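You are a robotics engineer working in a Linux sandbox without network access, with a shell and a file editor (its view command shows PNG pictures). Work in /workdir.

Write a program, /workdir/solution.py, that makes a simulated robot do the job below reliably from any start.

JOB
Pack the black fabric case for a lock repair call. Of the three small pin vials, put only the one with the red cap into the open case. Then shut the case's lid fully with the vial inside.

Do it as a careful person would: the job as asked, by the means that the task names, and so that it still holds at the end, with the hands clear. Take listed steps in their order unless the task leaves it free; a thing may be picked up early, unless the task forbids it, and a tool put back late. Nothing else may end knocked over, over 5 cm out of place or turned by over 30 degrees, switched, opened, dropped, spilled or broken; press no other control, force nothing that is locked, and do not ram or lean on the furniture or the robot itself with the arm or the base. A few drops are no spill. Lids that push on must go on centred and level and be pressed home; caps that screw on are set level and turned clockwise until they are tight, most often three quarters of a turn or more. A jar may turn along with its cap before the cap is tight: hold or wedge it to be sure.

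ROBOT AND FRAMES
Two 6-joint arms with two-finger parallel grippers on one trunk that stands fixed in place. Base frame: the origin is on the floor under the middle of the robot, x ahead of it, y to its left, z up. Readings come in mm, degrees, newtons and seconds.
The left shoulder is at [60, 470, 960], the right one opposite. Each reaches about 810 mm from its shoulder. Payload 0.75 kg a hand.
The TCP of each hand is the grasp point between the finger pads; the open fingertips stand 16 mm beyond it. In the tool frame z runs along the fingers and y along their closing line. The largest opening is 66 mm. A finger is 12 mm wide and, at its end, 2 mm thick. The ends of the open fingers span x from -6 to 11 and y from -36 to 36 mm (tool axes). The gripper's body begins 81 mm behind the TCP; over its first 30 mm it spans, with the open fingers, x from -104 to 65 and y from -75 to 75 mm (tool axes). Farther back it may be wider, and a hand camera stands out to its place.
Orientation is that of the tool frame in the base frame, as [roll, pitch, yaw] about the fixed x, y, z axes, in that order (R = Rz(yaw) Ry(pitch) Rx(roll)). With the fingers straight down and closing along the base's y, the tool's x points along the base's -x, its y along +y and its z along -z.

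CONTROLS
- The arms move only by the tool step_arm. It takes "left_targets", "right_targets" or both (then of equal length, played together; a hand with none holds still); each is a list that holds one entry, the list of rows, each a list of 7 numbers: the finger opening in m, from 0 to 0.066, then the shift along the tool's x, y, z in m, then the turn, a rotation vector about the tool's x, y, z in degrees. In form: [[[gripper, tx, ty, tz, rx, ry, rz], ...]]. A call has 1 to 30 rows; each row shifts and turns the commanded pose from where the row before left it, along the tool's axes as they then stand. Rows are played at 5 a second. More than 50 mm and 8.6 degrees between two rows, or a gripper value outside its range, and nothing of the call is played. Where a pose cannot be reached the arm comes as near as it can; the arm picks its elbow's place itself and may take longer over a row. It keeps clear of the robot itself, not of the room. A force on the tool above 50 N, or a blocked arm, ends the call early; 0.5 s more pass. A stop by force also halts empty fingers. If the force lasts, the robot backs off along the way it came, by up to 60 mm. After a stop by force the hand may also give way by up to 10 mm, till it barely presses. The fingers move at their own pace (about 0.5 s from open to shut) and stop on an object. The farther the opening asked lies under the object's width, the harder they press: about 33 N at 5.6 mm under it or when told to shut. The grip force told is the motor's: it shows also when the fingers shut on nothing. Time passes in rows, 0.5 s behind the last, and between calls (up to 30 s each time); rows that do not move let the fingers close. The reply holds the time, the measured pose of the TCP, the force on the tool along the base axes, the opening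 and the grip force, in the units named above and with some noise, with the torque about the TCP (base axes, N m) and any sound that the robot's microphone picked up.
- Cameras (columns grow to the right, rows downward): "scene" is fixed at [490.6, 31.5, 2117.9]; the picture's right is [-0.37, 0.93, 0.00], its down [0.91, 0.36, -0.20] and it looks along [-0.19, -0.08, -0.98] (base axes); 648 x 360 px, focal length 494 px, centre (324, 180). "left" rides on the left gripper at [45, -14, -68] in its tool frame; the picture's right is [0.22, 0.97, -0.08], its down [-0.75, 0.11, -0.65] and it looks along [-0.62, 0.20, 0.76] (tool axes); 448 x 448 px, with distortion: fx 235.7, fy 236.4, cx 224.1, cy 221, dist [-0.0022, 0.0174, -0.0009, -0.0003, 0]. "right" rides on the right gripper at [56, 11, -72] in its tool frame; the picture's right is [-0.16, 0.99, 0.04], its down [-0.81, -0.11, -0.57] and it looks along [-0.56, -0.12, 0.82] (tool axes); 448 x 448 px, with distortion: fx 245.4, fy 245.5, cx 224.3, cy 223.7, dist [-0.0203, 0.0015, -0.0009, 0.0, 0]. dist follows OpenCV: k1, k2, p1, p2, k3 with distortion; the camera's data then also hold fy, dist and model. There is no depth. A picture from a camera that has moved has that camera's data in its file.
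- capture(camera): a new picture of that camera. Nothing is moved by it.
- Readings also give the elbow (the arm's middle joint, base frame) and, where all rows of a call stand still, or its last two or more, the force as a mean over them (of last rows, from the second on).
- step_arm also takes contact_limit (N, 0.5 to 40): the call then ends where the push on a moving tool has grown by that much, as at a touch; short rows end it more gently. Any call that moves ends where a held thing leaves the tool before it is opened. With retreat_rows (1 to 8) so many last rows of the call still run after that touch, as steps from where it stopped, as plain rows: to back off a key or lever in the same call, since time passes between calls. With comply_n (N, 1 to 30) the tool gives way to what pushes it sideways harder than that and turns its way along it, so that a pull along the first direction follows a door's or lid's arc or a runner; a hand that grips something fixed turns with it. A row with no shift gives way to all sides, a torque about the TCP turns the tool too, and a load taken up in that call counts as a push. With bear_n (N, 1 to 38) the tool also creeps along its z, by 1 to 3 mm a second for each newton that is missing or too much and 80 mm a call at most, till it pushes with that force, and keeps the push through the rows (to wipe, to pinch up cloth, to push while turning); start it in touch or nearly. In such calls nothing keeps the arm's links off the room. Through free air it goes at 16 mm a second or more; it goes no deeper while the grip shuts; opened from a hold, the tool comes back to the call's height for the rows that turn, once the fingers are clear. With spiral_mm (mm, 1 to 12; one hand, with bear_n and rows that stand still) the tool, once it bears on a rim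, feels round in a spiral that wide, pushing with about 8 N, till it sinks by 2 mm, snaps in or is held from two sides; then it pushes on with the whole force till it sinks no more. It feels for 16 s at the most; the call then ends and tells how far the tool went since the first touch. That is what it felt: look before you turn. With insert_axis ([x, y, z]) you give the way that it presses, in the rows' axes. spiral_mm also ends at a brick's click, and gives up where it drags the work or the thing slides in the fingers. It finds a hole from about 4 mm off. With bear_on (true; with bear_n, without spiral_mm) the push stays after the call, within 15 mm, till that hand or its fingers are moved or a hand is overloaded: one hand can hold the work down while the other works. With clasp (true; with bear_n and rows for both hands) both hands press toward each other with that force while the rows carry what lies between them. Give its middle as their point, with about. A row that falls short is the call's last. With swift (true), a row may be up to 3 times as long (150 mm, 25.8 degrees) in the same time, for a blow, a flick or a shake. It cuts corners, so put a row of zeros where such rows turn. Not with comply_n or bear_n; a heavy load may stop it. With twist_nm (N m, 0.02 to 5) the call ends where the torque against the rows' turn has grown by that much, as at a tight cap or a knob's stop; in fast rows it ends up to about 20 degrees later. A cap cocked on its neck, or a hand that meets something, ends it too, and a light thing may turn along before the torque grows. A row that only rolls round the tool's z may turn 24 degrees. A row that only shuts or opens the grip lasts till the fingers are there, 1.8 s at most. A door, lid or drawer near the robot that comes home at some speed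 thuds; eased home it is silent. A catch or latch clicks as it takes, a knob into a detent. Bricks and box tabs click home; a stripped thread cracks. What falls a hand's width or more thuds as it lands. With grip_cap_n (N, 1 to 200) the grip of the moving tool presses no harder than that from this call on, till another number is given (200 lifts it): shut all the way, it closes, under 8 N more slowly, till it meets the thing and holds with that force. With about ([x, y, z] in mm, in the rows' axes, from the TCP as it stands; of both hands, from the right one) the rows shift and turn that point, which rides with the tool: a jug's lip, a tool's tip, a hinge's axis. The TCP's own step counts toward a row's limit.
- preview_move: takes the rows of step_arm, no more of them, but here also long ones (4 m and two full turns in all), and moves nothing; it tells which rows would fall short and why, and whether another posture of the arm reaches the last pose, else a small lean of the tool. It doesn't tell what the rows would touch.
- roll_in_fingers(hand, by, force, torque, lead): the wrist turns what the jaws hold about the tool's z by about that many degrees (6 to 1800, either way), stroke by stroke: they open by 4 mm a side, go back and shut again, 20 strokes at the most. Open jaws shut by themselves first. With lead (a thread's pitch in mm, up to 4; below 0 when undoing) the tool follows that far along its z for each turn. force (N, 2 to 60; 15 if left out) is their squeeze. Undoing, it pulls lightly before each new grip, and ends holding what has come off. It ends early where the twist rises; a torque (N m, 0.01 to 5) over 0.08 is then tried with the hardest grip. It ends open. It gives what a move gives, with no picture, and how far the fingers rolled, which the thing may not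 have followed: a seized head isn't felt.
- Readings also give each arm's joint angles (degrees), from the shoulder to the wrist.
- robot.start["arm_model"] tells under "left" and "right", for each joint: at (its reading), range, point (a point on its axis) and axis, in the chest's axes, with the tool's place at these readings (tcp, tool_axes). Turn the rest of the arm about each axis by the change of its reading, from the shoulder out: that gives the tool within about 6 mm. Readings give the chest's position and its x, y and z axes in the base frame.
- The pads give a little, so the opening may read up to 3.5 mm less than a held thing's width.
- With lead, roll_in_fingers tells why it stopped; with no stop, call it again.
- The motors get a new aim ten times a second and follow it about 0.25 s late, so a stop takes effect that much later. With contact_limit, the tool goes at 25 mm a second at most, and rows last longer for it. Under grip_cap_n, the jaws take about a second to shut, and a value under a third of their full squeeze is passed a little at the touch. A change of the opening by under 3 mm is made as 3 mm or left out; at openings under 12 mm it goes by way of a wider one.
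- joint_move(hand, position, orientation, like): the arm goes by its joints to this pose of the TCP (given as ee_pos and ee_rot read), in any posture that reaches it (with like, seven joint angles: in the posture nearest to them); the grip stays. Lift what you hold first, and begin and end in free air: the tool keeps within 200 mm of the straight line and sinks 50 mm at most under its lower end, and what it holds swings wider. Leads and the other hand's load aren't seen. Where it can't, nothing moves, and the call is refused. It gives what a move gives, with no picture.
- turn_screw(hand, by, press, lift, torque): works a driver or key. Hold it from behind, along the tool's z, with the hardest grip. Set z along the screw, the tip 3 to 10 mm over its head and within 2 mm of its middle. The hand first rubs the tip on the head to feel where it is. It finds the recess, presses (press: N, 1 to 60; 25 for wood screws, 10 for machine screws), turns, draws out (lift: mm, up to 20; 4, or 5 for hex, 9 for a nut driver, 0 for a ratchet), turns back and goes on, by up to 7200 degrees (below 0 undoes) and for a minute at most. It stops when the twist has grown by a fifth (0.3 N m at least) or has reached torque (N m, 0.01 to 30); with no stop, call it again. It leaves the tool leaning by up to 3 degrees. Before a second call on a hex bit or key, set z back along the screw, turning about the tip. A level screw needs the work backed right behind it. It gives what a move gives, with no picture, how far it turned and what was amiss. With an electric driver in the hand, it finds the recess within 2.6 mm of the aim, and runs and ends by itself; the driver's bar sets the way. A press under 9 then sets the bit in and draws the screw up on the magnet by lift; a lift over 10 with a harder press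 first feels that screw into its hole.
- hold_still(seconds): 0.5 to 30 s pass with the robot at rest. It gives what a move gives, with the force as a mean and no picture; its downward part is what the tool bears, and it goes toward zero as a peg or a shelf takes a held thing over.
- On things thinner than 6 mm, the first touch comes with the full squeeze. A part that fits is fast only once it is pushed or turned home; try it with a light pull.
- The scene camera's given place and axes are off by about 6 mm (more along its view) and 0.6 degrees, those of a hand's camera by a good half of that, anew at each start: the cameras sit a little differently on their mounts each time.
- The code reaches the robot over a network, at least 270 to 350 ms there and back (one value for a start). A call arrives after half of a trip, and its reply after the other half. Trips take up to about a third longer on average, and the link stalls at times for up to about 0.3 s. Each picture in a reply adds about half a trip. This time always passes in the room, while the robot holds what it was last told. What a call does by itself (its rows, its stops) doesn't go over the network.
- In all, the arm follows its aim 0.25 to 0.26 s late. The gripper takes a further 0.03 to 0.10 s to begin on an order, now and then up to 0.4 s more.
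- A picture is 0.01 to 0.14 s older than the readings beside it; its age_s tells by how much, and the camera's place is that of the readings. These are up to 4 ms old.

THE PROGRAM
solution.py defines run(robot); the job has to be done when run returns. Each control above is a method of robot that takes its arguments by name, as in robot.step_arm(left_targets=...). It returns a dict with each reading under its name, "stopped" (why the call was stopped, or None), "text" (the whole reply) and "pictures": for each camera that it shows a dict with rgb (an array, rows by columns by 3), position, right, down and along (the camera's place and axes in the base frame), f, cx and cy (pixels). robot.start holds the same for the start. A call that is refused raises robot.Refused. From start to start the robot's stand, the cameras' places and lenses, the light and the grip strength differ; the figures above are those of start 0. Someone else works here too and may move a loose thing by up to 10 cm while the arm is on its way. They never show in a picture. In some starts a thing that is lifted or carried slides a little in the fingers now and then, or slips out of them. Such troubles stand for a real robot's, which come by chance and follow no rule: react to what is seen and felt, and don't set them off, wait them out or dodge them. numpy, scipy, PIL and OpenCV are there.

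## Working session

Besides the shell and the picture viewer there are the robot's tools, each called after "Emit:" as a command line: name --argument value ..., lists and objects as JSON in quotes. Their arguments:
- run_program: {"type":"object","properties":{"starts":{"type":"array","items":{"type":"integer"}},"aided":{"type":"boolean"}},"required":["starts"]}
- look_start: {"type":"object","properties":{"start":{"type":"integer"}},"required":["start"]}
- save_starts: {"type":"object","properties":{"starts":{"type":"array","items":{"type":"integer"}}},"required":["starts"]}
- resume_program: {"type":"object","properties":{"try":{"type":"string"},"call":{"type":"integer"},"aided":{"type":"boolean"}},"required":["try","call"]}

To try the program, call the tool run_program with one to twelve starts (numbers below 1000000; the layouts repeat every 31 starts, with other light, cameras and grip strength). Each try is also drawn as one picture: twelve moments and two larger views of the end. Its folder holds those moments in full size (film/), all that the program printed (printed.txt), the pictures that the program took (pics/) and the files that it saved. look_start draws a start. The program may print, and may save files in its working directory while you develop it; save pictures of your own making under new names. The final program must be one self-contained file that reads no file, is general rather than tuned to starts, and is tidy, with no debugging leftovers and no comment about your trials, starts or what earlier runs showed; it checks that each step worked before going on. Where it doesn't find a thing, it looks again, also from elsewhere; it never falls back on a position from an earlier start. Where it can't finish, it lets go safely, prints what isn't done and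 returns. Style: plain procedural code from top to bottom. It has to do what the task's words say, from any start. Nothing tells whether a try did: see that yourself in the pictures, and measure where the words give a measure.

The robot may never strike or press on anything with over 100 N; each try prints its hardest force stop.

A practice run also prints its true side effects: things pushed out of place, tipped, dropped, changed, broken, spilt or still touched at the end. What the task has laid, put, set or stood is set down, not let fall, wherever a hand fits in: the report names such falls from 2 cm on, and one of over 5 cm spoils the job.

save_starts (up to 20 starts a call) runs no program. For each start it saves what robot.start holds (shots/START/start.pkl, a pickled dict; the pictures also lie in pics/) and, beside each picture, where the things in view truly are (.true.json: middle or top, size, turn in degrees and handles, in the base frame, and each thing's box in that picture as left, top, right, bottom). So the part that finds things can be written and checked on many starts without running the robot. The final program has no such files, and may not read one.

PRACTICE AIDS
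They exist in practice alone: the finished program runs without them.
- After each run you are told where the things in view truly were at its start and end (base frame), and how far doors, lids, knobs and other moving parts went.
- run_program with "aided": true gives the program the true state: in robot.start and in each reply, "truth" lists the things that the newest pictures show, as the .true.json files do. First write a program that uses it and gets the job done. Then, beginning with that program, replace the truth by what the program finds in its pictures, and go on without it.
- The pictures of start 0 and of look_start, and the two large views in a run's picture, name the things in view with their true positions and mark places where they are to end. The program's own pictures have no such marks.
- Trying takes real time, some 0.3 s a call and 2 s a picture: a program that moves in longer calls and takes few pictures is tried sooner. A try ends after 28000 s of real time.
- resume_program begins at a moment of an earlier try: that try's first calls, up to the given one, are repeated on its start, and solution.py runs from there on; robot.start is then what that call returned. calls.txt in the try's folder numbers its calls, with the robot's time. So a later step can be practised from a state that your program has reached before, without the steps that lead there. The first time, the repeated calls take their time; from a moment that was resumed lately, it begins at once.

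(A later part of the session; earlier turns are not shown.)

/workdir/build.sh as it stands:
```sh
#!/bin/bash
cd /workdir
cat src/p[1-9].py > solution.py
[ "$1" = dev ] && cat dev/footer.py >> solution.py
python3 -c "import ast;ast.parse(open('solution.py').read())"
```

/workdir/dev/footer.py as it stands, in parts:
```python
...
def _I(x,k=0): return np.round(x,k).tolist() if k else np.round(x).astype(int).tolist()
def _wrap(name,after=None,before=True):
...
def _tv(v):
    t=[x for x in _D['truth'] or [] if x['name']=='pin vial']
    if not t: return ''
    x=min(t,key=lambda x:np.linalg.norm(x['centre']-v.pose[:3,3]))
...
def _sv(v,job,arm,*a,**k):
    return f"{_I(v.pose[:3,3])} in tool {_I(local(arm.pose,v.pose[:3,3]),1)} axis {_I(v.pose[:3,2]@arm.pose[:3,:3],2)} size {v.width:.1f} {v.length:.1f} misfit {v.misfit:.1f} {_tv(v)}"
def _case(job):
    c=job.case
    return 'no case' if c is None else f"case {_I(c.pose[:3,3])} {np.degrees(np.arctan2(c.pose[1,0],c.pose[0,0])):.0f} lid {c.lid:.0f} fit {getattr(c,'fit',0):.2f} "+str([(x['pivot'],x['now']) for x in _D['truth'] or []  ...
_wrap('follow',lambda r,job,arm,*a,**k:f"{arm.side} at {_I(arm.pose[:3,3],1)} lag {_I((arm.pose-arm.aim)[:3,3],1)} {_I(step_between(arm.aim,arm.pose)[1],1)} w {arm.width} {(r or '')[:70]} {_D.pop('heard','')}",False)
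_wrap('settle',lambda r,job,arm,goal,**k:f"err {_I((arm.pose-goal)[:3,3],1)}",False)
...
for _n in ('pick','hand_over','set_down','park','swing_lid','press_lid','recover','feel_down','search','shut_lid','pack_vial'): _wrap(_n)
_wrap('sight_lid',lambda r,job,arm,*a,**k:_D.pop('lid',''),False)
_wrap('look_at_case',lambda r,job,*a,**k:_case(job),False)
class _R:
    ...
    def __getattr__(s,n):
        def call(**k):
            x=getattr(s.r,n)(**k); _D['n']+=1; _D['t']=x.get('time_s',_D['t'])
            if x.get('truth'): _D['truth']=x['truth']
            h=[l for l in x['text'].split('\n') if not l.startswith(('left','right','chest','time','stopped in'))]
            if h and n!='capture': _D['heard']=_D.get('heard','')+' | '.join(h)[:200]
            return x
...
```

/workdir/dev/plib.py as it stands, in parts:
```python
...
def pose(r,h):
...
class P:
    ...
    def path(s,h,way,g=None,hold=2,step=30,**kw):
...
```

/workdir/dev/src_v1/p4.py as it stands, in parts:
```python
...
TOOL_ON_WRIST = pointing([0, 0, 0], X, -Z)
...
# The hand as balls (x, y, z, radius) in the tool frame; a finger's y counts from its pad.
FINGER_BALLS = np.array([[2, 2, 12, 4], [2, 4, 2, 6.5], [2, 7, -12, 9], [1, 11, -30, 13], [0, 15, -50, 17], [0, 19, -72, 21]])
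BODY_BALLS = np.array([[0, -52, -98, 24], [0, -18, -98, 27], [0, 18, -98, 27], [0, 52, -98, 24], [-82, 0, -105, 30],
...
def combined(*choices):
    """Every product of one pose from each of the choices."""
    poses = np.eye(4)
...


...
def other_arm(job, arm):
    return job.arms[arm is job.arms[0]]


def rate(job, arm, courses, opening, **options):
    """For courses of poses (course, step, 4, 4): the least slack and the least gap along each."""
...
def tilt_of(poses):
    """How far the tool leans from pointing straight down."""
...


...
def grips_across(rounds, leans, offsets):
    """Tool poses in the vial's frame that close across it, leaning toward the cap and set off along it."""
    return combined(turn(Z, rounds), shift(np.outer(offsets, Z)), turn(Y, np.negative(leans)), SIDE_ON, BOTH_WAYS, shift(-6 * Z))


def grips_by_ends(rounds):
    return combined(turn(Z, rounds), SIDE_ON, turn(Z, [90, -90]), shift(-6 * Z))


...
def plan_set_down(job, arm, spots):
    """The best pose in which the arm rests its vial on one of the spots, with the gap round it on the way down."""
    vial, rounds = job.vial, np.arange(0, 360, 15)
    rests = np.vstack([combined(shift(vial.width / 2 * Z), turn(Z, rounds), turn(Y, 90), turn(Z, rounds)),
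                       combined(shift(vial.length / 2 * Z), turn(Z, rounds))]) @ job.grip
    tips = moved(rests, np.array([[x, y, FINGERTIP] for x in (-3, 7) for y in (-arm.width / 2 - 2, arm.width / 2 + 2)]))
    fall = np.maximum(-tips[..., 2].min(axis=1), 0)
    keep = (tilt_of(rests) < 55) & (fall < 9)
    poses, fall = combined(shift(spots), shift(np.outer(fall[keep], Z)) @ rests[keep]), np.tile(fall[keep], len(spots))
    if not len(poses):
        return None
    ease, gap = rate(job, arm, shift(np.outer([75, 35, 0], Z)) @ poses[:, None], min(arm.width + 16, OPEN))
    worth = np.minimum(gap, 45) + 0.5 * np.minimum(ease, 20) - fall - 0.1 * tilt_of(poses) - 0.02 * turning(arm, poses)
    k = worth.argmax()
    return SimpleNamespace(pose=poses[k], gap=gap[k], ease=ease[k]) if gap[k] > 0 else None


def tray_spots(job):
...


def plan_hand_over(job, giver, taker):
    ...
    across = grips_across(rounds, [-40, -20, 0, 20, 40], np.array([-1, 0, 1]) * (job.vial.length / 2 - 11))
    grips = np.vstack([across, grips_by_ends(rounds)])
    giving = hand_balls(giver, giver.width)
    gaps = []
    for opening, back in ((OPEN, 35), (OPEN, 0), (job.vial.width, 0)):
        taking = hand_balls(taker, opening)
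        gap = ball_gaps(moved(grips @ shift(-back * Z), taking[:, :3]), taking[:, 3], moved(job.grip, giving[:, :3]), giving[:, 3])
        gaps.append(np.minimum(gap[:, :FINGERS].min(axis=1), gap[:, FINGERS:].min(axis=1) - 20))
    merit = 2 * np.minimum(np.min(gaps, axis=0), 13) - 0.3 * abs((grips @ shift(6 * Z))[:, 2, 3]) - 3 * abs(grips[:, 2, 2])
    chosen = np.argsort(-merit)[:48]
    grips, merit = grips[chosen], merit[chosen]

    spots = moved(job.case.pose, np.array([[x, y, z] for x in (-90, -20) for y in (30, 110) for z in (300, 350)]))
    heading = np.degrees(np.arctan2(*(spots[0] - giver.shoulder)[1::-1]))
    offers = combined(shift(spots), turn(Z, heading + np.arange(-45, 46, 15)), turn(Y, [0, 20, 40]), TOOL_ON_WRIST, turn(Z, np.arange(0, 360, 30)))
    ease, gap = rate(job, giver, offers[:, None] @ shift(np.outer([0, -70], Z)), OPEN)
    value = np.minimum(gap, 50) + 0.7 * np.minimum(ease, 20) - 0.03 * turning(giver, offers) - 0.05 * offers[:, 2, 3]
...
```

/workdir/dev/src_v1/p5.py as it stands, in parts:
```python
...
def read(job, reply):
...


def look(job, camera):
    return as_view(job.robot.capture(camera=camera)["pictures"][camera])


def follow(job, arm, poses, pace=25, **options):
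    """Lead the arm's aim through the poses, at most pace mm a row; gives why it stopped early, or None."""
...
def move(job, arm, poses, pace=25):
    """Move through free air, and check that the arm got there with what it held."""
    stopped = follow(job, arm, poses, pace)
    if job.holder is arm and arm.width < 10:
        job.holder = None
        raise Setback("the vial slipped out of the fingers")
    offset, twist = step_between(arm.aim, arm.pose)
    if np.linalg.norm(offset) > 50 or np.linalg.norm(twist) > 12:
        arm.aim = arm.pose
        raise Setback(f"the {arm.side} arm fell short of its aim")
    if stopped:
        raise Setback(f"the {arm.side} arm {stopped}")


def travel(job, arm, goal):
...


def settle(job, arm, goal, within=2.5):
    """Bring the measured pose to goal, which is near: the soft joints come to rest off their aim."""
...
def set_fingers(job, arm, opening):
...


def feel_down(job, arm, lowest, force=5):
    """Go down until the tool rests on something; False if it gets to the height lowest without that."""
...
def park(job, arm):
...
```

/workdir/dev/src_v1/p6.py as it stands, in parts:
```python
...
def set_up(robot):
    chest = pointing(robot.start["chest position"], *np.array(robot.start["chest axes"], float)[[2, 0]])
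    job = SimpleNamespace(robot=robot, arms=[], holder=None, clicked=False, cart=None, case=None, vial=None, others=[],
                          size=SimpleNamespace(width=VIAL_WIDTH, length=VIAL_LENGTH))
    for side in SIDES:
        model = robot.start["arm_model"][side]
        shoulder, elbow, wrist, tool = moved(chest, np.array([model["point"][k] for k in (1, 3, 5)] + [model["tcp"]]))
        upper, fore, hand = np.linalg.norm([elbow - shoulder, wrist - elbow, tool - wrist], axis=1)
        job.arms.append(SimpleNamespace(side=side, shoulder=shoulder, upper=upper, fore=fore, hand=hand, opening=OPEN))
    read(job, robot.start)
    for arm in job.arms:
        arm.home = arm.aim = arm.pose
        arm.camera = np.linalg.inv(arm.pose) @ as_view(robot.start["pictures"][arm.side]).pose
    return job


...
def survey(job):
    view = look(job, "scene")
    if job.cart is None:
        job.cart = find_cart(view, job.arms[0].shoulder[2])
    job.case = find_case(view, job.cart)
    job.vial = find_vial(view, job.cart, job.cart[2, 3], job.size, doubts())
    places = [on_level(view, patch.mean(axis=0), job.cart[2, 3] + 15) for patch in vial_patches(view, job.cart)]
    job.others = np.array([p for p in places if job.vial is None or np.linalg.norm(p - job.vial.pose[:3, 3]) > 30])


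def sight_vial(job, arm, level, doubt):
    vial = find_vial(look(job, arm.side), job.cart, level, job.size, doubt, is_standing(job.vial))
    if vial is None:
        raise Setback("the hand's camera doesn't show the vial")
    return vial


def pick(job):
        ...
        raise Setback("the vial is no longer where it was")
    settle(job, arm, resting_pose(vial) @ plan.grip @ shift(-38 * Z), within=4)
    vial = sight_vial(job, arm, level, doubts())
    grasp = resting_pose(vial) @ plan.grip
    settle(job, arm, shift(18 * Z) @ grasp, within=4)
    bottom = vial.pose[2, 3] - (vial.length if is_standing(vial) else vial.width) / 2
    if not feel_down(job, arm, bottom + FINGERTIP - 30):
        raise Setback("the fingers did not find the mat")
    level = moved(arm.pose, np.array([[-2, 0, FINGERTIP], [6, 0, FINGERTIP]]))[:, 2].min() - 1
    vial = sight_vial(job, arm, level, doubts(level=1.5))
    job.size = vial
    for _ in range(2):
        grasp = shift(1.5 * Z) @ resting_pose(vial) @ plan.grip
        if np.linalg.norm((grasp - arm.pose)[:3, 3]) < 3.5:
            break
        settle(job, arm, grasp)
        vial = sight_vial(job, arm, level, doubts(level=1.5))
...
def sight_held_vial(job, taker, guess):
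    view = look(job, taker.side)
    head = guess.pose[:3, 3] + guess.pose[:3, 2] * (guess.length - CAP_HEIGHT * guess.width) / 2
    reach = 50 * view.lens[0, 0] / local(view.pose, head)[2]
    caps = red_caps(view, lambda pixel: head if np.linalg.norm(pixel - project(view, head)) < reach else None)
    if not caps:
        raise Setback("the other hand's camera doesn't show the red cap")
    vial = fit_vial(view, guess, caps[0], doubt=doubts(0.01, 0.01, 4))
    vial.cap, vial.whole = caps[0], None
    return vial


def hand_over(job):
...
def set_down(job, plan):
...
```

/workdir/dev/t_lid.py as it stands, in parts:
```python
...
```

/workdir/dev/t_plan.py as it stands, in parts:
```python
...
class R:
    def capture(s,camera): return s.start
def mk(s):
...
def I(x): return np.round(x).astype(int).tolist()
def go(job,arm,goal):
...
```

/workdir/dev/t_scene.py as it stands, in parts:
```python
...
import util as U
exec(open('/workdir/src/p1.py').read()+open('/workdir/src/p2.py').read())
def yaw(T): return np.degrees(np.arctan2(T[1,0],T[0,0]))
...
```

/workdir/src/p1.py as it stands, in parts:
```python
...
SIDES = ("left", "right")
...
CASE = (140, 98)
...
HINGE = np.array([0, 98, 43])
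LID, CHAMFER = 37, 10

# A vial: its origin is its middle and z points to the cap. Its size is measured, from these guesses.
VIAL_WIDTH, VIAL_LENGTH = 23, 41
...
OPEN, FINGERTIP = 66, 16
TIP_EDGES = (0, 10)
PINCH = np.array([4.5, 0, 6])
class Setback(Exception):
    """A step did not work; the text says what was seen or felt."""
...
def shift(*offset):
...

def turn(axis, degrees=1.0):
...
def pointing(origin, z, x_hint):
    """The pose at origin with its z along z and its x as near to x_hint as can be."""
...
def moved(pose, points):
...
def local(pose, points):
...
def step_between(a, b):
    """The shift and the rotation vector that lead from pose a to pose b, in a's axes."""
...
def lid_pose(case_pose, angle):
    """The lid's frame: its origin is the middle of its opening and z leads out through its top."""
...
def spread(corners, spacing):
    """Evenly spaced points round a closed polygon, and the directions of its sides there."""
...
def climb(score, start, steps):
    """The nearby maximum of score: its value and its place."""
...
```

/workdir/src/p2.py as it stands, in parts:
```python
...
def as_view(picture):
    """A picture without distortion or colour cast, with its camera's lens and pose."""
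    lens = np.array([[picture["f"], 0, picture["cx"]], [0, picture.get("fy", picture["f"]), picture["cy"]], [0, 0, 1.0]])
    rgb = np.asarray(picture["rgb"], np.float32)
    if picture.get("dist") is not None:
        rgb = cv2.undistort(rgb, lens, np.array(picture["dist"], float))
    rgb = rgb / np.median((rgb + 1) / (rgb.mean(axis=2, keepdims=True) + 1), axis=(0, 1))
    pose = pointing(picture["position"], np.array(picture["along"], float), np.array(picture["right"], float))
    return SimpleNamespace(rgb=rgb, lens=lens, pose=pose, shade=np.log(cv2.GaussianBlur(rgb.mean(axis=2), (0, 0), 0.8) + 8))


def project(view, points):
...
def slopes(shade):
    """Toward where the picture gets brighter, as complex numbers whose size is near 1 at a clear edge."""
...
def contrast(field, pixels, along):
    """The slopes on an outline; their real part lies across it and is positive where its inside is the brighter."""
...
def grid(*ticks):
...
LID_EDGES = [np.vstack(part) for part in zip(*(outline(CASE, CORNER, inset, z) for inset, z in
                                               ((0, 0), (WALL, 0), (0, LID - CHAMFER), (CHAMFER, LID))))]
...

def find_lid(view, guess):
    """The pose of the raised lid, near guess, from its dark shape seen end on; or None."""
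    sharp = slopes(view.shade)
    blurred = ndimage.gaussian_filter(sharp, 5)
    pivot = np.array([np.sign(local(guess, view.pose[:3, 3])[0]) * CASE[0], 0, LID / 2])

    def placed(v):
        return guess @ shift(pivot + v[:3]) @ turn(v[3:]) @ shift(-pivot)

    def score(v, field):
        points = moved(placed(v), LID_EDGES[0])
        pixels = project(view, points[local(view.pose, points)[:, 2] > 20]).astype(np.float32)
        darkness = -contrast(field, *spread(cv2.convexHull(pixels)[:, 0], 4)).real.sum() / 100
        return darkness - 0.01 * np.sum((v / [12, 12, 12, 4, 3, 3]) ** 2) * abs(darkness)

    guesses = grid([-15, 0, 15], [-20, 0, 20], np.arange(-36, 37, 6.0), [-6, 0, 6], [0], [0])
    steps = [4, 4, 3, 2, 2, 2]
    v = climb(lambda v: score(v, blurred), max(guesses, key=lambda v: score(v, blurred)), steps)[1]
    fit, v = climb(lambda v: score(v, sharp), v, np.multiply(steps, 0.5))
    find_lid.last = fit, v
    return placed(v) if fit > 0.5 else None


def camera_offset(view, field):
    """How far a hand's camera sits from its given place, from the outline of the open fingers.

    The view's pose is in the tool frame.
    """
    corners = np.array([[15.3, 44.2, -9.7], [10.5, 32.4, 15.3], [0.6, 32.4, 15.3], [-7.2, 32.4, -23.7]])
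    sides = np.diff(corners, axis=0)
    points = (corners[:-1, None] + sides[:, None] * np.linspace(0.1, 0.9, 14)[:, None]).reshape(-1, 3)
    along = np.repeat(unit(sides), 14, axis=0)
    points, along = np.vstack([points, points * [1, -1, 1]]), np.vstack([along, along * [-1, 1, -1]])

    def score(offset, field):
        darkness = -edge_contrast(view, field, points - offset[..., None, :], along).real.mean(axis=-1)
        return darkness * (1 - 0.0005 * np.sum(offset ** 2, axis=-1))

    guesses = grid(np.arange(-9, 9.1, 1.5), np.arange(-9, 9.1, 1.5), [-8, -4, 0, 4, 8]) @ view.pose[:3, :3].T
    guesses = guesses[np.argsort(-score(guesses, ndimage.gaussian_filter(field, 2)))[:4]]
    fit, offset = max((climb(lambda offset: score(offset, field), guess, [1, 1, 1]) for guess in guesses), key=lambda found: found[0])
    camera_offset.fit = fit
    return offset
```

View /workdir/z.png

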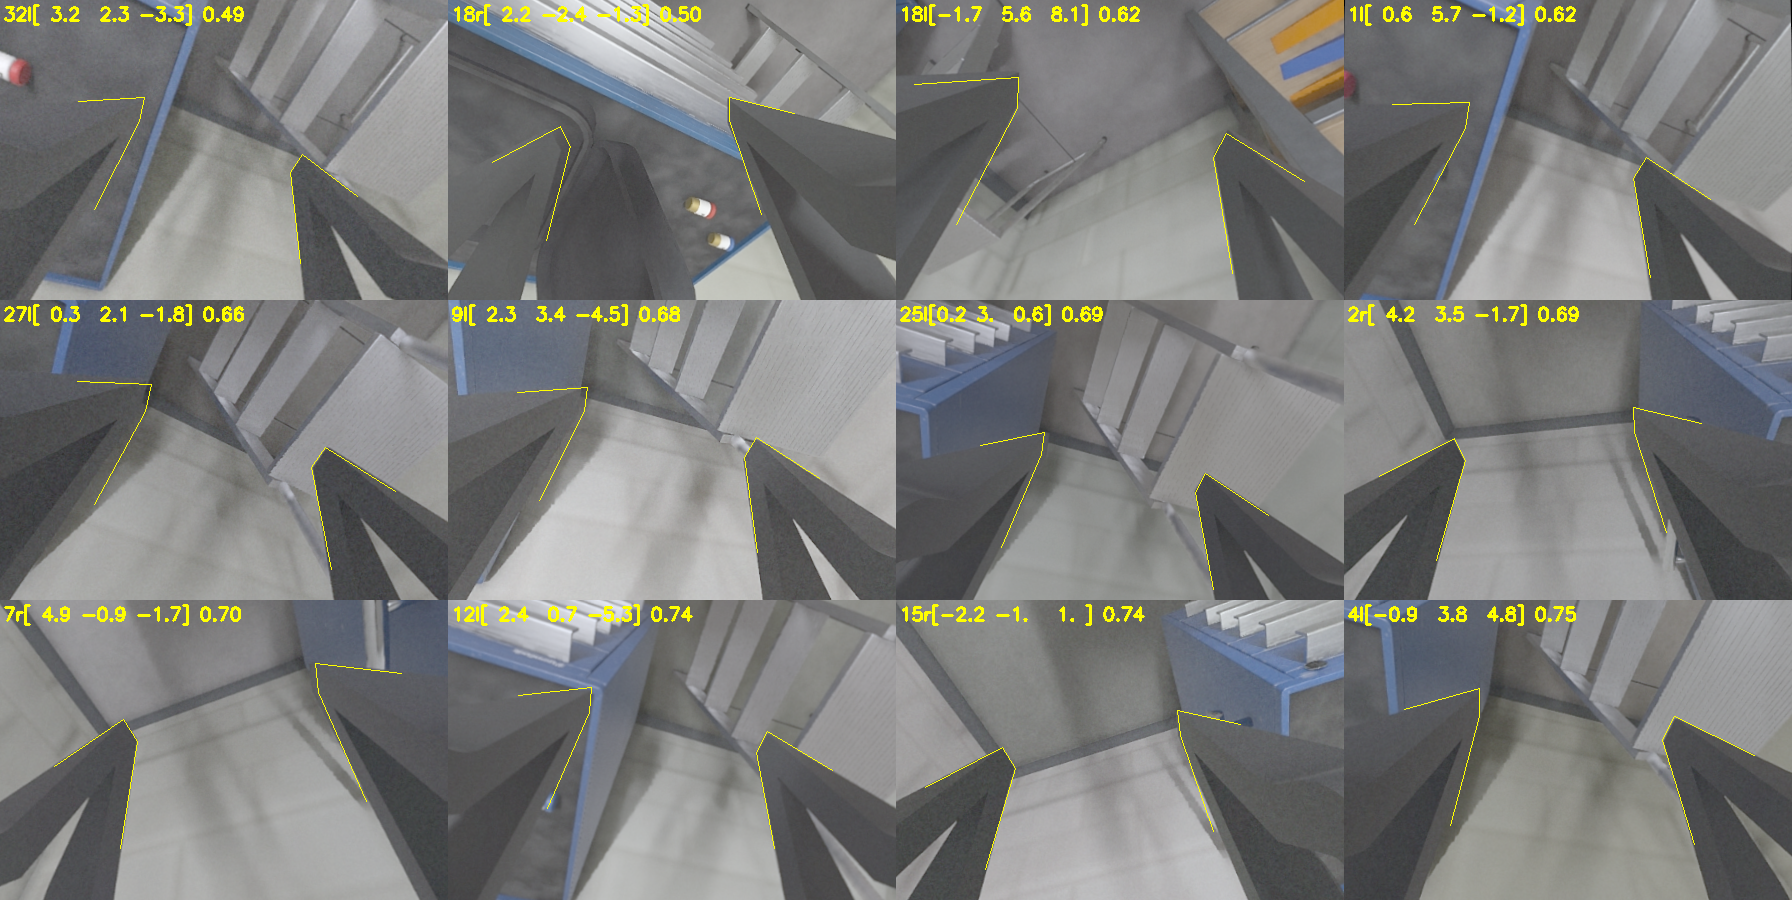

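```bash
cd /workdir; sed -i 's/cv2.convexHull(pixels)\[:, 0\]/cv2.convexHull(pixels, clockwise=True)[:, 0]/' src/p2.py; python3 dev/t_lid.py
```

```text
24 004_left 1.17 [-126.1  -42.4   -7.4] [-2.1  2.3 -1.4] 0.1
24 004_left 1.05 [-129.6  -40.3   -7.5] [-2.3  3.3 -0.5] 0.1
24 004_left 1.12 [-126.1  -40.6   -7.1] [-2.5  0.3 -2.9] 0.1
24 004_left 1.15 [-126.1  -42.6   -7.5] [-2.   2.4 -1.6] 0.1
24 009_left 1.3 [-127.9  -40.1   -5.2] [-2.2  2.1 -1.5] 0.1
24 009_left 1.25 [-128.8  -38.4   -5.2] [-1.9  3.4 -1.4] 0.1
24 009_left 0.94 [-141.9  -24.6   -6.5] [-1.6  1.5 -1.9] 0.1
24 009_left 0.89 [-141.4  -25.1   -6.8] [-1.6  2.4 -1.9] 0.1
29 004_right 1.28 [-137.1  -26.7   17.6] [ 0.4 -0.3  0.2] 0.1
29 004_right 1.24 [-124.9  -36.5   14.3] [-0.6 -1.  -2. ] 0.1
29 004_right 1.28 [-121.1  -40.    13.6] [-0.4 -1.3 -0.2] 0.1
29 004_right 1.27 [-123.4  -38.6   14.2] [-0.5 -1.1  0. ] 0.1
29 009_right 1.46 [-136.7  -20.3   18.1] [ 0.6 -0.2  0.2] 0.1
29 009_right 1.49 [-139.   -20.8   18.9] [ 0.7  0.1 -0.2] 0.1
29 009_right 1.53 [-122.7  -38.6   13.6] [-0.9 -1.4 -1.1] 0.1
29 009_right 1.52 [-130.9  -31.2   16.4] [ 0.  -0.4  0.1] 0.1
18 002_right 1.27 [-132.5  -25.9   16.8] [-2.   1.5 -0.9] 0.1
18 002_right 1.25 [-133.   -24.4   16.8] [-2.1  0.6 -1.8] 0.1
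18 002_right 1.29 [-130.3  -30.1   16.7] [-2.1  0.6 -0.3] 0.1
18 002_right 1.25 [-129.7  -28.9   16.7] [-2.  -0.2 -0.2] 0.1
18 007_right 1.52 [-133.6  -22.5   18.3] [-2.2  2.3 -1. ] 0.1
18 007_right 1.52 [-131.9  -25.8   18.3] [-1.8  0.4 -0.6] 0.1
18 007_right 1.51 [-132.6  -22.7   18.5] [-2.5 -0.1 -1.7] 0.1
18 007_right 1.5 [-134.7  -20.6   18.5] [-2.3  3.1 -1.7] 0.1
```

View /workdir/z.png

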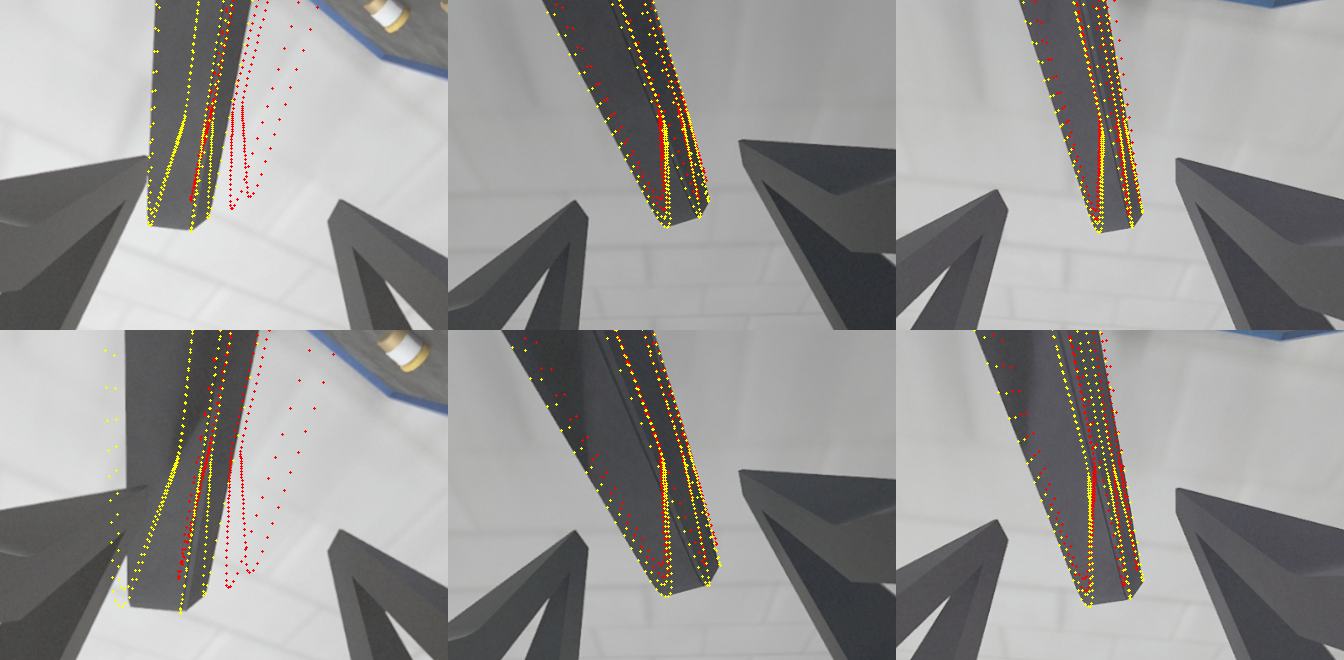

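```bash
cd /workdir; python3 - <<'E'
s=open('src/p2.py').read()
a=s.index('def find_lid'); b=s.index('def camera_offset')
s=s[:a]+'''def find_lid(view, guess):
    """The pose of the raised lid, near guess, from its dark shape seen end on; or None."""
    eye = local(guess, view.pose[:3, 3])
    corner = np.array([np.sign(eye[0]) * (CASE[0] - 10), 10 - CASE[1], LID / 2])
    sight = pointing(corner, corner - eye, Z)

    def placed(v):
        return guess @ shift(moved(sight, v[None, :3])[0]) @ turn(v[3:]) @ shift(-corner)

    def score(v, field):
        points = moved(placed(v), LID_EDGES[0])
        pixels = project(view, points[local(view.pose, points)[:, 2] > 20]).astype(np.float32)
        darkness = -contrast(field, *spread(cv2.convexHull(pixels, clockwise=True)[:, 0], 2)).real.sum() / 200
        return darkness * (1 - 0.01 * np.sum((v / [20, 15, 15, 4, 3, 3]) ** 2))

    fields = [ndimage.gaussian_filter(slopes(view.shade), blur) for blur in (6, 3, 1.5, 0.7)]
    v = max(grid(np.arange(-48, 49, 6.0), [-16, 0, 16], [-20, 0, 20], [-6, 0, 6], [0], [0]), key=lambda v: score(v, fields[0]))
    for field in fields:
        fit, v = climb(lambda v: score(v, field), v, [2, 4, 8, 2, 2, 2])
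    find_lid.last = fit, v
    return placed(v) if fit > 0.5 else None


'''+s[b:]
open('src/p2.py','w').write(s)
E
python3 dev/t_lid.py
```

```text
24 004_left 1.21 [-126.2  -43.1   -7.5] [-2.3  1.7 -0.6] 0.2
24 004_left 1.16 [-125.8  -43.6   -7.3] [-2.4  0.9 -0.4] 0.2
24 004_left 1.18 [-126.8  -42.4   -7.4] [-2.2  0.9 -1.1] 0.2
24 004_left 1.18 [-125.4  -44.    -7.3] [-2.2  0.8 -0.3] 0.2
24 009_left 1.33 [-126.2  -43.1   -5.2] [-1.9  0.6 -0.1] 0.2
24 009_left 1.3 [-127.2  -40.4   -5.2] [-1.9  1.3 -1.4] 0.3
24 009_left 1.35 [-126.4  -43.1   -5.2] [-1.9  0.9 -0.2] 0.2
24 009_left 1.32 [-126.6  -42.1   -5.3] [-1.9  1.2 -0.5] 0.2
29 004_right 1.29 [-132.8  -31.6   16.6] [ 0.1 -0.6  0.4] 0.2
29 004_right 1.25 [-131.1  -32.5   16.1] [-0.1 -0.7  0.3] 0.2
29 004_right 1.28 [-126.7  -36.5   15.1] [-0.1 -1.   0.6] 0.2
29 004_right 1.28 [-127.4  -34.6   15.2] [-0.4 -0.9 -0.6] 0.2
29 009_right 1.5 [-138.   -25.7   18.6] [1.3 0.6 2.6] 0.2
29 009_right 1.54 [-131.9  -29.9   16.5] [ 0.2 -0.7  0.4] 0.2
29 009_right 1.54 [-132.2  -29.2   16.6] [ 0.1 -0.5  0.2] 0.2
29 009_right 1.52 [-131.   -32.8   16.3] [ 0.7 -0.7  1.9] 0.2
18 002_right 1.26 [-130.6  -27.9   16.7] [-2.1 -0.1 -1.3] 0.2
18 002_right 1.25 [-131.7  -26.7   16.7] [-2.1 -0.1 -1.6] 0.2
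18 002_right 1.27 [-130.6  -27.9   16.8] [-2.1 -0.4 -1.3] 0.2
18 002_right 1.24 [-130.   -28.8   16.8] [-2.  -0.7 -1.1] 0.2
18 007_right 1.51 [-133.1  -23.1   18.4] [-2.1  0.2 -1.5] 0.2
18 007_right 1.51 [-132.7  -24.2   18.4] [-2.   0.3 -0.9] 0.2
18 007_right 1.51 [-133.6  -21.8   18.5] [-2.1  0.2 -1.9] 0.2
18 007_right 1.52 [-133.2  -22.8   18.4] [-2.2  0.4 -1.5] 0.2
```

```bash
cd /workdir; python3 - <<'E'
def sub(f,a,b,n=1):
    s=open(f).read(); assert a in s,(f,a); open(f,'w').write(s.replace(a,b,n))
sub('src/p2.py','shade=np.log(cv2.GaussianBlur(rgb.mean(axis=2), (0, 0), 0.8) + 8)','shade=np.log(cv2.GaussianBlur(rgb.max(axis=2), (0, 0), 0.8) + 8)')
sub('src/p4.py','[[2, 2, 12, 4], [2, 4, 2, 6.5], [2, 7, -12, 9], [1, 11, -30, 13], [0, 15, -50, 17], [0, 19, -72, 21]]','[[5, 2, 12, 4], [4, 4, 2, 6.5], [4, 7, -12, 9], [2, 11, -30, 13], [0, 15, -50, 17], [0, 19, -72, 21]]')
sub('src/p4.py','BOTH_WAYS, shift(-6 * Z))','BOTH_WAYS, shift(-PINCH))')
sub('src/p4.py','turn(Z, [90, -90]), shift(-6 * Z))','turn(Z, [90, -90]), shift(-PINCH))')
sub('src/p4.py','(grips @ shift(6 * Z))[:, 2, 3]','(grips @ shift(PINCH))[:, 2, 3]')
sub('src/p4.py','for x in (-3, 7) for y in','for x in TIP_EDGES for y in')
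open('src/p4.py','a').write('''
def lid_course(case, grip):
    """Tool poses that turn the gripped lid down to LID_HELD, and those that guide it on between the open fingertips."""
    gripped = lid_pose(case.pose, np.linspace(case.lid, min(case.lid, LID_HELD), 9)) @ grip
    outward = np.sign(grip[0, 3]) * X
    guided = lid_pose(case.pose, np.linspace(min(case.lid, LID_HELD), LID_LEFT, 4)) @ shift(12 * outward) @ grip
    guided[:, :3, :3] = gripped[-1, :3, :3]
    return gripped, np.vstack([guided, shift([60 * case.pose[:3, :3] @ outward]) @ guided[-1]])


def plan_lid_grip(job):
    """The arm and its grip on one end of the lid, in the lid's frame, with the camera on the hinge's side."""
    grips = np.array([pointing([end * (CASE[0] - 18), y, LID / 2], -end * X * np.cos(lean) + Y * np.sin(lean), Y)
                      for end in (-1, 1) for y in (-10, -30) for lean in np.radians([-10, 0, 10, 20, 30])])
    starts = lid_pose(job.case.pose, job.case.lid) @ grips @ shift(-85 * Z)
    courses = np.array([np.vstack([start[None], *lid_course(job.case, grip)]) for start, grip in zip(starts, grips)])
    plans = []
    for arm in job.arms:
        ease, gap = rate(job, arm, courses, OPEN, lid=False)
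        worth = np.minimum(ease, 25) + np.minimum(gap, 15) - 12 * abs(grips[:, 1, 2]) - 0.1 * grips[:, 1, 3]
        k = worth.argmax()
        plans.append(SimpleNamespace(arm=arm, grip=grips[k], start=starts[k], worth=worth[k], ease=ease[k], gap=gap[k]))
    plan = max(plans, key=lambda plan: plan.worth)
    if plan.gap < 0:
        raise Setback("neither hand can get at the lid")
    return plan


def plan_press(job):
    """The arm and the pose in which its shut fingers rest on the shut lid, near the catch."""
    spots = moved(lid_pose(job.case.pose, 0), np.array([[x, 36 - CASE[1], LID + FINGERTIP] for x in (-60, -30, 0)]))
    plans = []
    for arm in job.arms:
        heading = np.degrees(np.arctan2(*(spots[0] - arm.shoulder)[1::-1]))
        poses = combined(shift(spots), turn(Z, heading), turn(Y, [90, 80, 70, 60]), TOOL_ON_WRIST)
        ease, gap = rate(job, arm, shift(np.outer([90, 0, -20], Z)) @ poses[:, None], 0, lid=False)
        worth = np.minimum(ease, 15) - 0.4 * tilt_of(poses) + 0.05 * local(job.case.pose, poses[:, :3, 3])[:, 0]
        k = worth.argmax()
        plans.append(SimpleNamespace(arm=arm, pose=poses[k], worth=worth[k], ease=ease[k]))
    plan = max(plans, key=lambda plan: plan.worth)
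    if plan.ease < 0:
        raise Setback("neither hand can reach the top of the lid")
    return plan

''')
sub('src/p1.py','LID, CHAMFER = 37, 10\n','LID, CHAMFER = 37, 10\nLID_HELD, LID_LEFT = 45, 22     # the lid is gripped down to the first angle, and guided down to the second\n')
sub('src/p5.py','''def look(job, camera):
    return as_view(job.robot.capture(camera=camera)["pictures"][camera])
''','''def hand_view(arm, picture):
    """The view of a hand's camera, whose place is found anew from all its pictures of the open fingers."""
    view = as_view(picture)
    if arm.width > OPEN - 1.5:
        arm.finger_slopes.append(slopes(view.shade))
        in_tool = SimpleNamespace(lens=view.lens, pose=arm.camera)
        arm.camera_offset = camera_offset(in_tool, np.mean(arm.finger_slopes, axis=0))
    view.pose = shift(arm.pose[:3, :3] @ arm.camera_offset) @ view.pose
    return view


def look(job, arm=None):
    """A new view from the arm's camera, or else from the scene camera."""
    if arm is None:
        return as_view(job.robot.capture(camera="scene")["pictures"]["scene"])
    return hand_view(arm, job.robot.capture(camera=arm.side)["pictures"][arm.side])
''')
sub('src/p6.py','hand=hand, opening=OPEN))','hand=hand, opening=OPEN,\n                                        finger_slopes=[], camera_offset=np.zeros(3)))')
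sub('src/p6.py','''.pose
    return job''','''.pose
        hand_view(arm, robot.start["pictures"][arm.side])
    return job''')
sub('src/p6.py','look(job, "scene")','look(job)')
sub('src/p6.py','look(job, arm.side)','look(job, arm)')
sub('src/p6.py','look(job, taker.side)','look(job, taker)')
sub('src/p6.py','np.array([[-2, 0, FINGERTIP], [6, 0, FINGERTIP]]))','np.array([[x, 0, FINGERTIP] for x in TIP_EDGES]))')
sub('src/p6.py','reach = 50 *','reach = 80 *')
sub('src/p6.py','''    job.holder = None
    set_fingers(job, arm, min(arm.width + 16, OPEN))''','''    follow(job, arm, [shift(6 * Z) @ arm.aim])
    job.holder = None
    set_fingers(job, arm, min(arm.width + 16, OPEN))''')
s=open('src/p6.py').read(); s=s[:s.index('def run')]
s+='''def sight_lid(job, arm, guess):
    lid = find_lid(look(job, arm), guess)
    if lid is None:
        raise Setback("the hand's camera doesn't show the lid")
    return lid


def swing_lid(job):
    """Grip the lid by one end, so that the light case cannot slide away, and lower it."""
    plan = plan_lid_grip(job)
    arm, lid = plan.arm, lid_pose(job.case.pose, job.case.lid)
    expected = lid @ plan.grip
    set_fingers(job, arm, OPEN)
    travel(job, arm, plan.start)
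    for back in (55, 45):
        lid = sight_lid(job, arm, lid)
        settle(job, arm, lid @ plan.grip @ shift(-back * Z), within=3)
    grasp = lid @ plan.grip
    move(job, arm, [shift((grasp - arm.pose)[:3, 3]) @ arm.aim], pace=8)
    settle(job, arm, grasp, within=4)
    set_fingers(job, arm, 0)
    if abs(arm.width - LID) > 8:
        raise Setback("the fingers missed the lid")
    offset = shift((arm.aim - expected)[:3, 3])
    gripped, guided = (offset @ poses @ turn(step_between(expected, arm.aim)[1]) for poses in lid_course(job.case, plan.grip))
    move(job, arm, gripped[1:], pace=6)
    set_fingers(job, arm, OPEN)
    move(job, arm, guided[:-1], pace=5)
    look(job, arm); look(job)
    move(job, arm, guided[-1:], pace=6)
    look(job, arm)
    job.case.lid = LID_LEFT
    park(job, arm)


def press_lid(job):
    plan = plan_press(job)
    arm = plan.arm
    set_fingers(job, arm, 0)
    travel(job, arm, shift(90 * Z) @ plan.pose)
    look(job, arm)
    settle(job, arm, shift(45 * Z) @ plan.pose, within=8)
    for force in (5, 15, 25, 35):
        if not feel_down(job, arm, plan.pose[2, 3] - 60, force):
            raise Setback("the fingers did not find the lid")
        if job.clicked:
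            break
    move(job, arm, [shift(90 * Z) @ arm.aim], pace=15)
    park(job, arm)


def run(robot):
    job = set_up(robot)
    survey(job)
    pick(job)
    plan = plan_set_down(job, job.holder, tray_spots(job))
    if plan is None or plan.gap < 25:
        hand_over(job)
        plan = plan_set_down(job, job.holder, tray_spots(job))
    set_down(job, plan)
    survey(job)
    swing_lid(job)
    look(job)
    press_lid(job)
    look(job)
'''
open('src/p6.py','w').write(s)
sub('dev/footer.py',"_wrap('sight_lid',lambda r,job,arm,*a,**k:_D.pop('lid',''),False)","_wrap('sight_lid',lambda r,job,arm,*a,**k:f\"fit {find_lid.last[0]:.2f} {_I(find_lid.last[1],1)} cam {_I(arm.camera_offset,1)} {_piv()}\",False)")
sub('dev/footer.py',"def _case(job):","def _piv(): return [(x['pivot'],x['now']) for x in _D['truth'] or [] if 'pivot' in x]\ndef _case(job):")
sub('dev/footer.py',"misfit {v.misfit:.1f} {_tv(v)}","misfit {v.misfit:.1f} cam {_I(arm.camera_offset,1)} {_tv(v)}")
sub('dev/footer.py',"{(r or '')[:70]} {_D.pop('heard','')}\"","{(r or '')[:18]+(r or '')[30:60]} F{_I(_D.get(arm.side,0))} {_D.pop('heard','')}\"")
sub('dev/footer.py',"            if x.get('truth')","            for h in SIDES: _D[h]=x.get(h+'_wrist_force',_D.get(h,0))\n            if x.get('truth')")
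sub('dev/footer.py',"_wrap('look_at_case'","_wrap('look',lambda r,job,arm=None:f'{arm and arm.side} {_piv()}',False)\n_wrap('look_at_case'")
E
cat > dev/t_plan2.py <<'E'
import sys; sys.path.insert(0,'/workdir/dev')
from t_plan import *
for s in map(int,sys.argv[1:]) if sys.argv[1:] else range(31):
    job=mk(s); p=plan_lid_grip(job); out=f'{s} case {I(job.case.pose[:2,3])} lid {job.case.lid:.0f} {p.arm.side} y {p.grip[1,3]} lean {np.degrees(np.arcsin(p.grip[1,2])):.0f} ease {p.ease:.0f} gap {p.gap:.0f} '+go(job,p.arm,p.start)
    p.arm.pose=lid_course(job.case,p.grip)[1][-1]; job.case.lid=22; out+=go(job,p.arm,p.arm.home)
    q=plan_press(job); out+=f' press {q.arm.side} x {local(job.case.pose,q.pose[:3,3])[0]:.0f} tilt {tilt_of(q.pose):.0f} ease {q.ease:.0f}'
    print(out,flush=True)
E
sed -i 's/def capture(s,camera): return s.start/def capture(s,camera): return s.start/' dev/t_plan.py; python3 dev/t_plan2.py; python3 dev/t_scene.py | tail -45 | cut -c1-150
```

```text
0 case [431, -151] lid 111 right y -30.0 lean 20 ease 9 gap 40 [182 51 51 L539 0.4s][44 44 182 L395 0.4s] press right x -0 tilt 10 ease 19
1 case [413, 2] lid 111 left y -30.0 lean 0 ease 30 gap 37 [175 53 53 L368 0.4s][41 41 175 L533 0.4s] press right x -0 tilt 30 ease 18
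2 case [567, -53] lid 102 left y -10.0 lean 0 ease 25 gap 29 [200 53 53 L406 0.4s][41 41 200 L550 0.4s] press right x -60 tilt 30 ease 8
3 case [485, -91] lid 110 left y -10.0 lean -10 ease 17 gap 28 [191 52 52 L500 0.4s][37 37 191 L617 0.4s] press right x -30 tilt 20 ease 15
4 case [439, -115] lid 104 left y -30.0 lean -10 ease 23 gap 35 [174 52 52 L470 0.4s][36 36 174 L624 0.4s] press right x -30 tilt 10 ease 14
5 case [502, -96] lid 106 left y -10.0 lean -10 ease 19 gap 23 [171 52 52 L485 0.4s][40 40 171 L624 0.4s] press right x -60 tilt 20 ease 14
6 case [500, -136] lid 110 left y -10.0 lean -10 ease 11 gap 28 [186 52 52 L503 0.4s][31 31 186 L632 0.4s] press right x -60 tilt 10 ease 13
7 case [415, -6] lid 106 left y -30.0 lean 0 ease 21 gap 37 [170 53 53 L425 0.4s][41 41 170 L582 0.4s] press right x -60 tilt 20 ease 14
8 case [493, -56] lid 110 left y -10.0 lean -10 ease 22 gap 28 [184 52 52 L470 0.4s][39 39 184 L602 0.4s] press right x -30 tilt 30 ease 18
9 case [471, -113] lid 110 right y -30.0 lean 20 ease 9 gap 40 [190 51 51 L546 0.4s][44 44 190 L380 0.4s] press right x -60 tilt 10 ease 18
10 case [484, -18] lid 105 left y -30.0 lean 0 ease 34 gap 37 [190 53 53 L369 0.4s][41 41 190 L541 0.4s] press right x -30 tilt 30 ease 14
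11 case [398, -81] lid 110 left y -10.0 lean 0 ease 21 gap 29 [193 53 53 L473 0.4s][41 41 193 L623 0.4s] press right x -0 tilt 10 ease 14
12 case [517, -26] lid 111 left y -30.0 lean 0 ease 27 gap 37 [196 53 53 L374 0.4s][41 41 196 L562 0.4s] press right x -60 tilt 30 ease 17
13 case [531, -61] lid 110 left y -10.0 lean -10 ease 25 gap 28 [179 52 52 L436 0.4s][38 38 179 L572 0.4s] press right x -60 tilt 30 ease 17
14 case [555, -106] lid 103 left y -10.0 lean -10 ease 20 gap 28 [203 52 52 L463 0.4s][39 39 203 L596 0.4s] press right x -30 tilt 30 ease 19
15 case [507, -56] lid 110 left y -10.0 lean -10 ease 21 gap 28 [183 52 52 L464 0.4s][35 35 183 L587 0.4s] press right x -60 tilt 30 ease 24
16 case [401, -105] lid 110 left y -30.0 lean -10 ease 23 gap 35 [191 52 52 L477 0.4s][37 37 191 L635 0.4s] press right x -0 tilt 10 ease 21
17 case [447, -89] lid 111 left y -10.0 lean -10 ease 16 gap 28 [182 52 52 L503 0.4s][38 38 182 L637 0.4s] press right x -60 tilt 10 ease 16
18 case [420, -686] lid 109 right y -30.0 lean 10 ease 4 gap 38 [63 53 53 L114 0.4s][42 42 103 L157 0.4s] press right x -30 tilt 0 ease 14
19 case [440, 12] lid 106 left y -30.0 lean 0 ease 24 gap 37 [176 53 53 L399 0.5s][41 41 176 L552 0.4s] press right x -30 tilt 30 ease 14
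20 case [490, -65] lid 111 left y -30.0 lean 30 ease 15 gap 40 [169 46 46 L315 0.5s][45 45 169 L443 0.4s] press right x 0 tilt 30 ease 17
21 case [466, -67] lid 110 left y -10.0 lean -10 ease 23 gap 28 [189 52 52 L464 0.4s][33 33 189 L592 0.4s] press right x -30 tilt 20 ease 14
22 case [431, -57] lid 109 left y -30.0 lean 0 ease 29 gap 37 [178 53 53 L411 0.4s][41 41 178 L585 0.4s] press right x -30 tilt 20 ease 19
23 case [427, -121] lid 111 left y -10.0 lean -10 ease 23 gap 28 [192 52 52 L487 0.4s][37 37 192 L621 0.4s] press right x -0 tilt 10 ease 18
24 case [447, -20] lid 110 left y -30.0 lean 0 ease 28 gap 37 [201 53 53 L403 0.4s][41 41 201 L572 0.4s] press right x -60 tilt 20 ease 21
25 case [487, -158] lid 110 left y -10.0 lean -10 ease 12 gap 28 [171 52 52 L495 0.3s][28 28 171 L632 0.3s] press right x -60 tilt 10 ease 17
26 case [429, 8] lid 110 left y -30.0 lean 0 ease 22 gap 37 [181 53 53 L419 0.4s][41 41 181 L563 0.4s] press right x -30 tilt 30 ease 20
27 case [416, -107] lid 105 left y -10.0 lean 0 ease 25 gap 29 [181 53 53 L457 0.4s][41 41 181 L614 0.4s] press right x -0 tilt 10 ease 14
28 case [443, -23] lid 110 left y -30.0 lean 0 ease 28 gap 37 [172 53 53 L397 0.4s][41 41 172 L574 0.4s] press right x -30 tilt 30 ease 22
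29 case [495, -162] lid 111 left y -10.0 lean -10 ease 10 gap 28 [205 52 52 L510 0.4s][28 28 205 L641 0.4s] press right x -30 tilt 10 ease 19
30 case [424, 0] lid 110 left y -30.0 lean 0 ease 21 gap 37 [178 53 53 L435 0.4s][41 41 178 L575 0.4s] press right x -60 tilt 20 ease 13
0 cart [64. 96.  1.] -0.5 case [-6. -3.  1.] -0.6 lid 0.8 rel [ 68. 100.] fit 1.04 0.85 0.1 0.4
1 cart [ 74. 103.  -4.] -0.3 case [ 4.  4. -4.] -0.2 lid 0.8 rel [70. 99.] fit 0.91 0.77 0.1 0.4
2 cart [56. 95. -8.] -0.3 case [-12.  -2.  -8.] -0.5 lid 0.1 rel [68. 98.] fit 1.34 0.99 0.1 0.4
3 cart [ 73. 107.  -2.] -0.1 case [ 3.  7. -2.] 0.0 lid -0.1 rel [ 70. 101.] fit 1.12 0.93 0.1 0.4
4 cart [74. 96.  4.] -0.4 case [ 4. -0.  4.] -0.6 lid -0.1 rel [69. 97.] fit 1.3 0.97 0.1 0.4
5 cart [ 68. 107.   7.] 0.2 case [-1.  6.  7.] -0.0 lid -0.0 rel [ 69. 101.] fit 1.27 1.02 0.1 0.4
6 cart [61. 97.  9.] 0.4 case [-6. -1.  9.] 0.1 lid 0.0 rel [68. 98.] fit 1.14 0.83 0.1 0.4
7 cart [ 54. 102.   6.] 0.6 case [-10.   3.   6.] 0.5 lid -0.1 rel [65. 98.] fit 1.19 0.87 0.1 0.4
8 cart [76. 94.  2.] -0.1 case [ 9. -3.  2.] -0.0 lid -0.5 rel [67. 97.] fit 1.2 0.89 0.1 0.4
9 cart [65. 95. -8.] 0.1 case [-3. -5. -8.] -0.1 lid 0.4 rel [ 67. 100.] fit 1.08 0.85 0.1 0.4
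10 cart [ 62. 105.  -6.] -0.1 case [-6.  5. -6.] -0.1 lid -0.0 rel [ 69. 101.] fit 0.99 0.79 0.1 0.4
11 cart [69. 96.  4.] -0.3 case [ 0. -3.  4.] -0.1 lid 0.4 rel [69. 99.] fit 0.99 0.76 0.1 0.4
12 cart [ 59. 101.  -9.] -1.3 case [-12.   5.  -9.] -1.1 lid 0.8 rel [69. 98.] fit 1.26 0.94 0.1 0.3
13 cart [ 73. 103.  10.] -0.5 case [ 4.  5. 10.] -0.0 lid -0.5 rel [69. 98.] fit 1.04 0.75 0.1 0.4
14 cart [75. 98. -9.] -0.1 case [ 5. -1. -9.] -0.1 lid 0.1 rel [70. 99.] fit 1.3 0.98 0.1 0.4
15 cart [65. 83.  8.] 0.3 case [ -1. -14.   8.] 0.1 lid 0.3 rel [67. 96.] fit 0.97 0.77 0.1 0.4
16 cart [ 58. 105.  -6.] -0.0 case [-7.  3. -6.] 0.2 lid 0.1 rel [ 65. 101.] fit 1.06 0.78 0.1 0.4
17 cart [62. 99.  1.] -0.1 case [-7. -2.  1.] -0.2 lid 0.5 rel [ 68. 101.] fit 0.99 0.9 0.1 0.4
18 cart [ 75. 109.   7.] -0.1 case [ 6. 10.  7.] -0.2 lid -0.8 rel [ 68. 100.] fit 0.95 0.85 0.1 0.4
19 cart [ 74. 104.   2.] -0.7 case [3. 5. 2.] -0.6 lid 0.0 rel [ 69. 100.] fit 1.05 0.87 0.1 0.4
20 cart [75. 85. 11.] -0.6 case [  5. -11.  11.] -0.5 lid 1.0 rel [69. 97.] fit 1.09 0.85 0.1 0.4
21 cart [62. 91.  1.] 0.0 case [-7. -7.  1.] 0.1 lid -0.1 rel [70. 98.] fit 1.09 0.83 0.1 0.4
22 cart [ 58. 109.  -0.] -1.0 case [-11.  10.  -0.] -1.0 lid -0.7 rel [ 67. 100.] fit 1.17 0.92 0.1 0.4
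23 cart [76. 87. -8.] 0.1 case [  7. -12.  -8.] 0.3 lid 0.6 rel [70. 99.] fit 1.07 0.9 0.1 0.4
24 cart [ 71.  94. -13.] -0.4 case [  0.  -5. -13.] -0.4 lid 0.3 rel [70. 99.] fit 1.16 0.96 0.1 0.4
25 cart [70. 98.  8.] 0.0 case [ 1. -3.  8.] -0.2 lid 0.0 rel [ 69. 102.] fit 1.22 0.95 0.1 0.4
26 cart [ 70. 105.   6.] 0.2 case [1. 5. 6.] 0.1 lid -0.1 rel [ 69. 100.] fit 1.2 0.99 0.1 0.4
27 cart [65. 97.  5.] 0.2 case [-4. -1.  5.] 0.1 lid -0.2 rel [69. 98.] fit 1.2 0.87 0.1 0.4
28 cart [ 67. 110.   7.] 0.4 case [2. 7. 7.] 0.5 lid 0.1 rel [ 65. 102.] fit 0.95 0.74 0.1 0.4
29 cart [71. 99. -9.] -0.3 case [ 4. -1. -9.] -0.2 lid 0.8 rel [ 66. 101.] fit 0.96 0.8 0.1 0.4
30 cart [70. 99.  1.] 0.4 case [ 1. -1.  1.] 0.5 lid -0.0 rel [ 70. 100.] fit 0.99 0.84 0.1 0.4
31 cart [64. 94. 13.] -0.1 case [-4. -4. 13.] -0.2 lid 0.0 rel [68. 98.] fit 1.25 1.07 0.1 0.4
32 cart [ 65. 110.  -4.] -0.0 case [-5.  9. -4.] 0.2 lid -0.2 rel [ 70. 100.] fit 1.32 1.07 0.1 0.4
33 cart [65. 95. -7.] 0.0 case [ 0. -2. -7.] -0.2 lid 0.3 rel [65. 97.] fit 1.41 1.08 0.1 0.4
34 cart [ 64. 112.  -1.] -0.4 case [-7. 12. -1.] -0.3 lid -0.6 rel [ 70. 100.] fit 0.94 0.73 0.1 0.4
35 cart [ 58. 109.   9.] -0.0 case [-8.  8.  9.] 0.1 lid -0.0 rel [ 66. 101.] fit 0.83 0.69 0.1 0.4
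36 cart [55. 93. -5.] 0.4 case [-9. -6. -5.] 0.3 lid 0.6 rel [65. 98.] fit 1.14 0.92 0.1 0.4
37 cart [ 74. 101.  -1.] 0.0 case [ 7.  4. -1.] 0.0 lid 0.0 rel [67. 97.] fit 1.08 0.85 0.1 0.4
38 cart [ 57. 110.   3.] -0.2 case [-12.  12.   3.] -0.5 lid -1.0 rel [68. 98.] fit 1.12 0.87 0.1 0.3
39 cart [ 71. 111.  -2.] 0.8 case [ 7.  9. -2.] 0.8 lid 0.1 rel [ 66. 102.] fit 1.06 0.83 0.1 0.4
```

```bash
cd /workdir; ./build.sh dev
```

```text
(no output)
```

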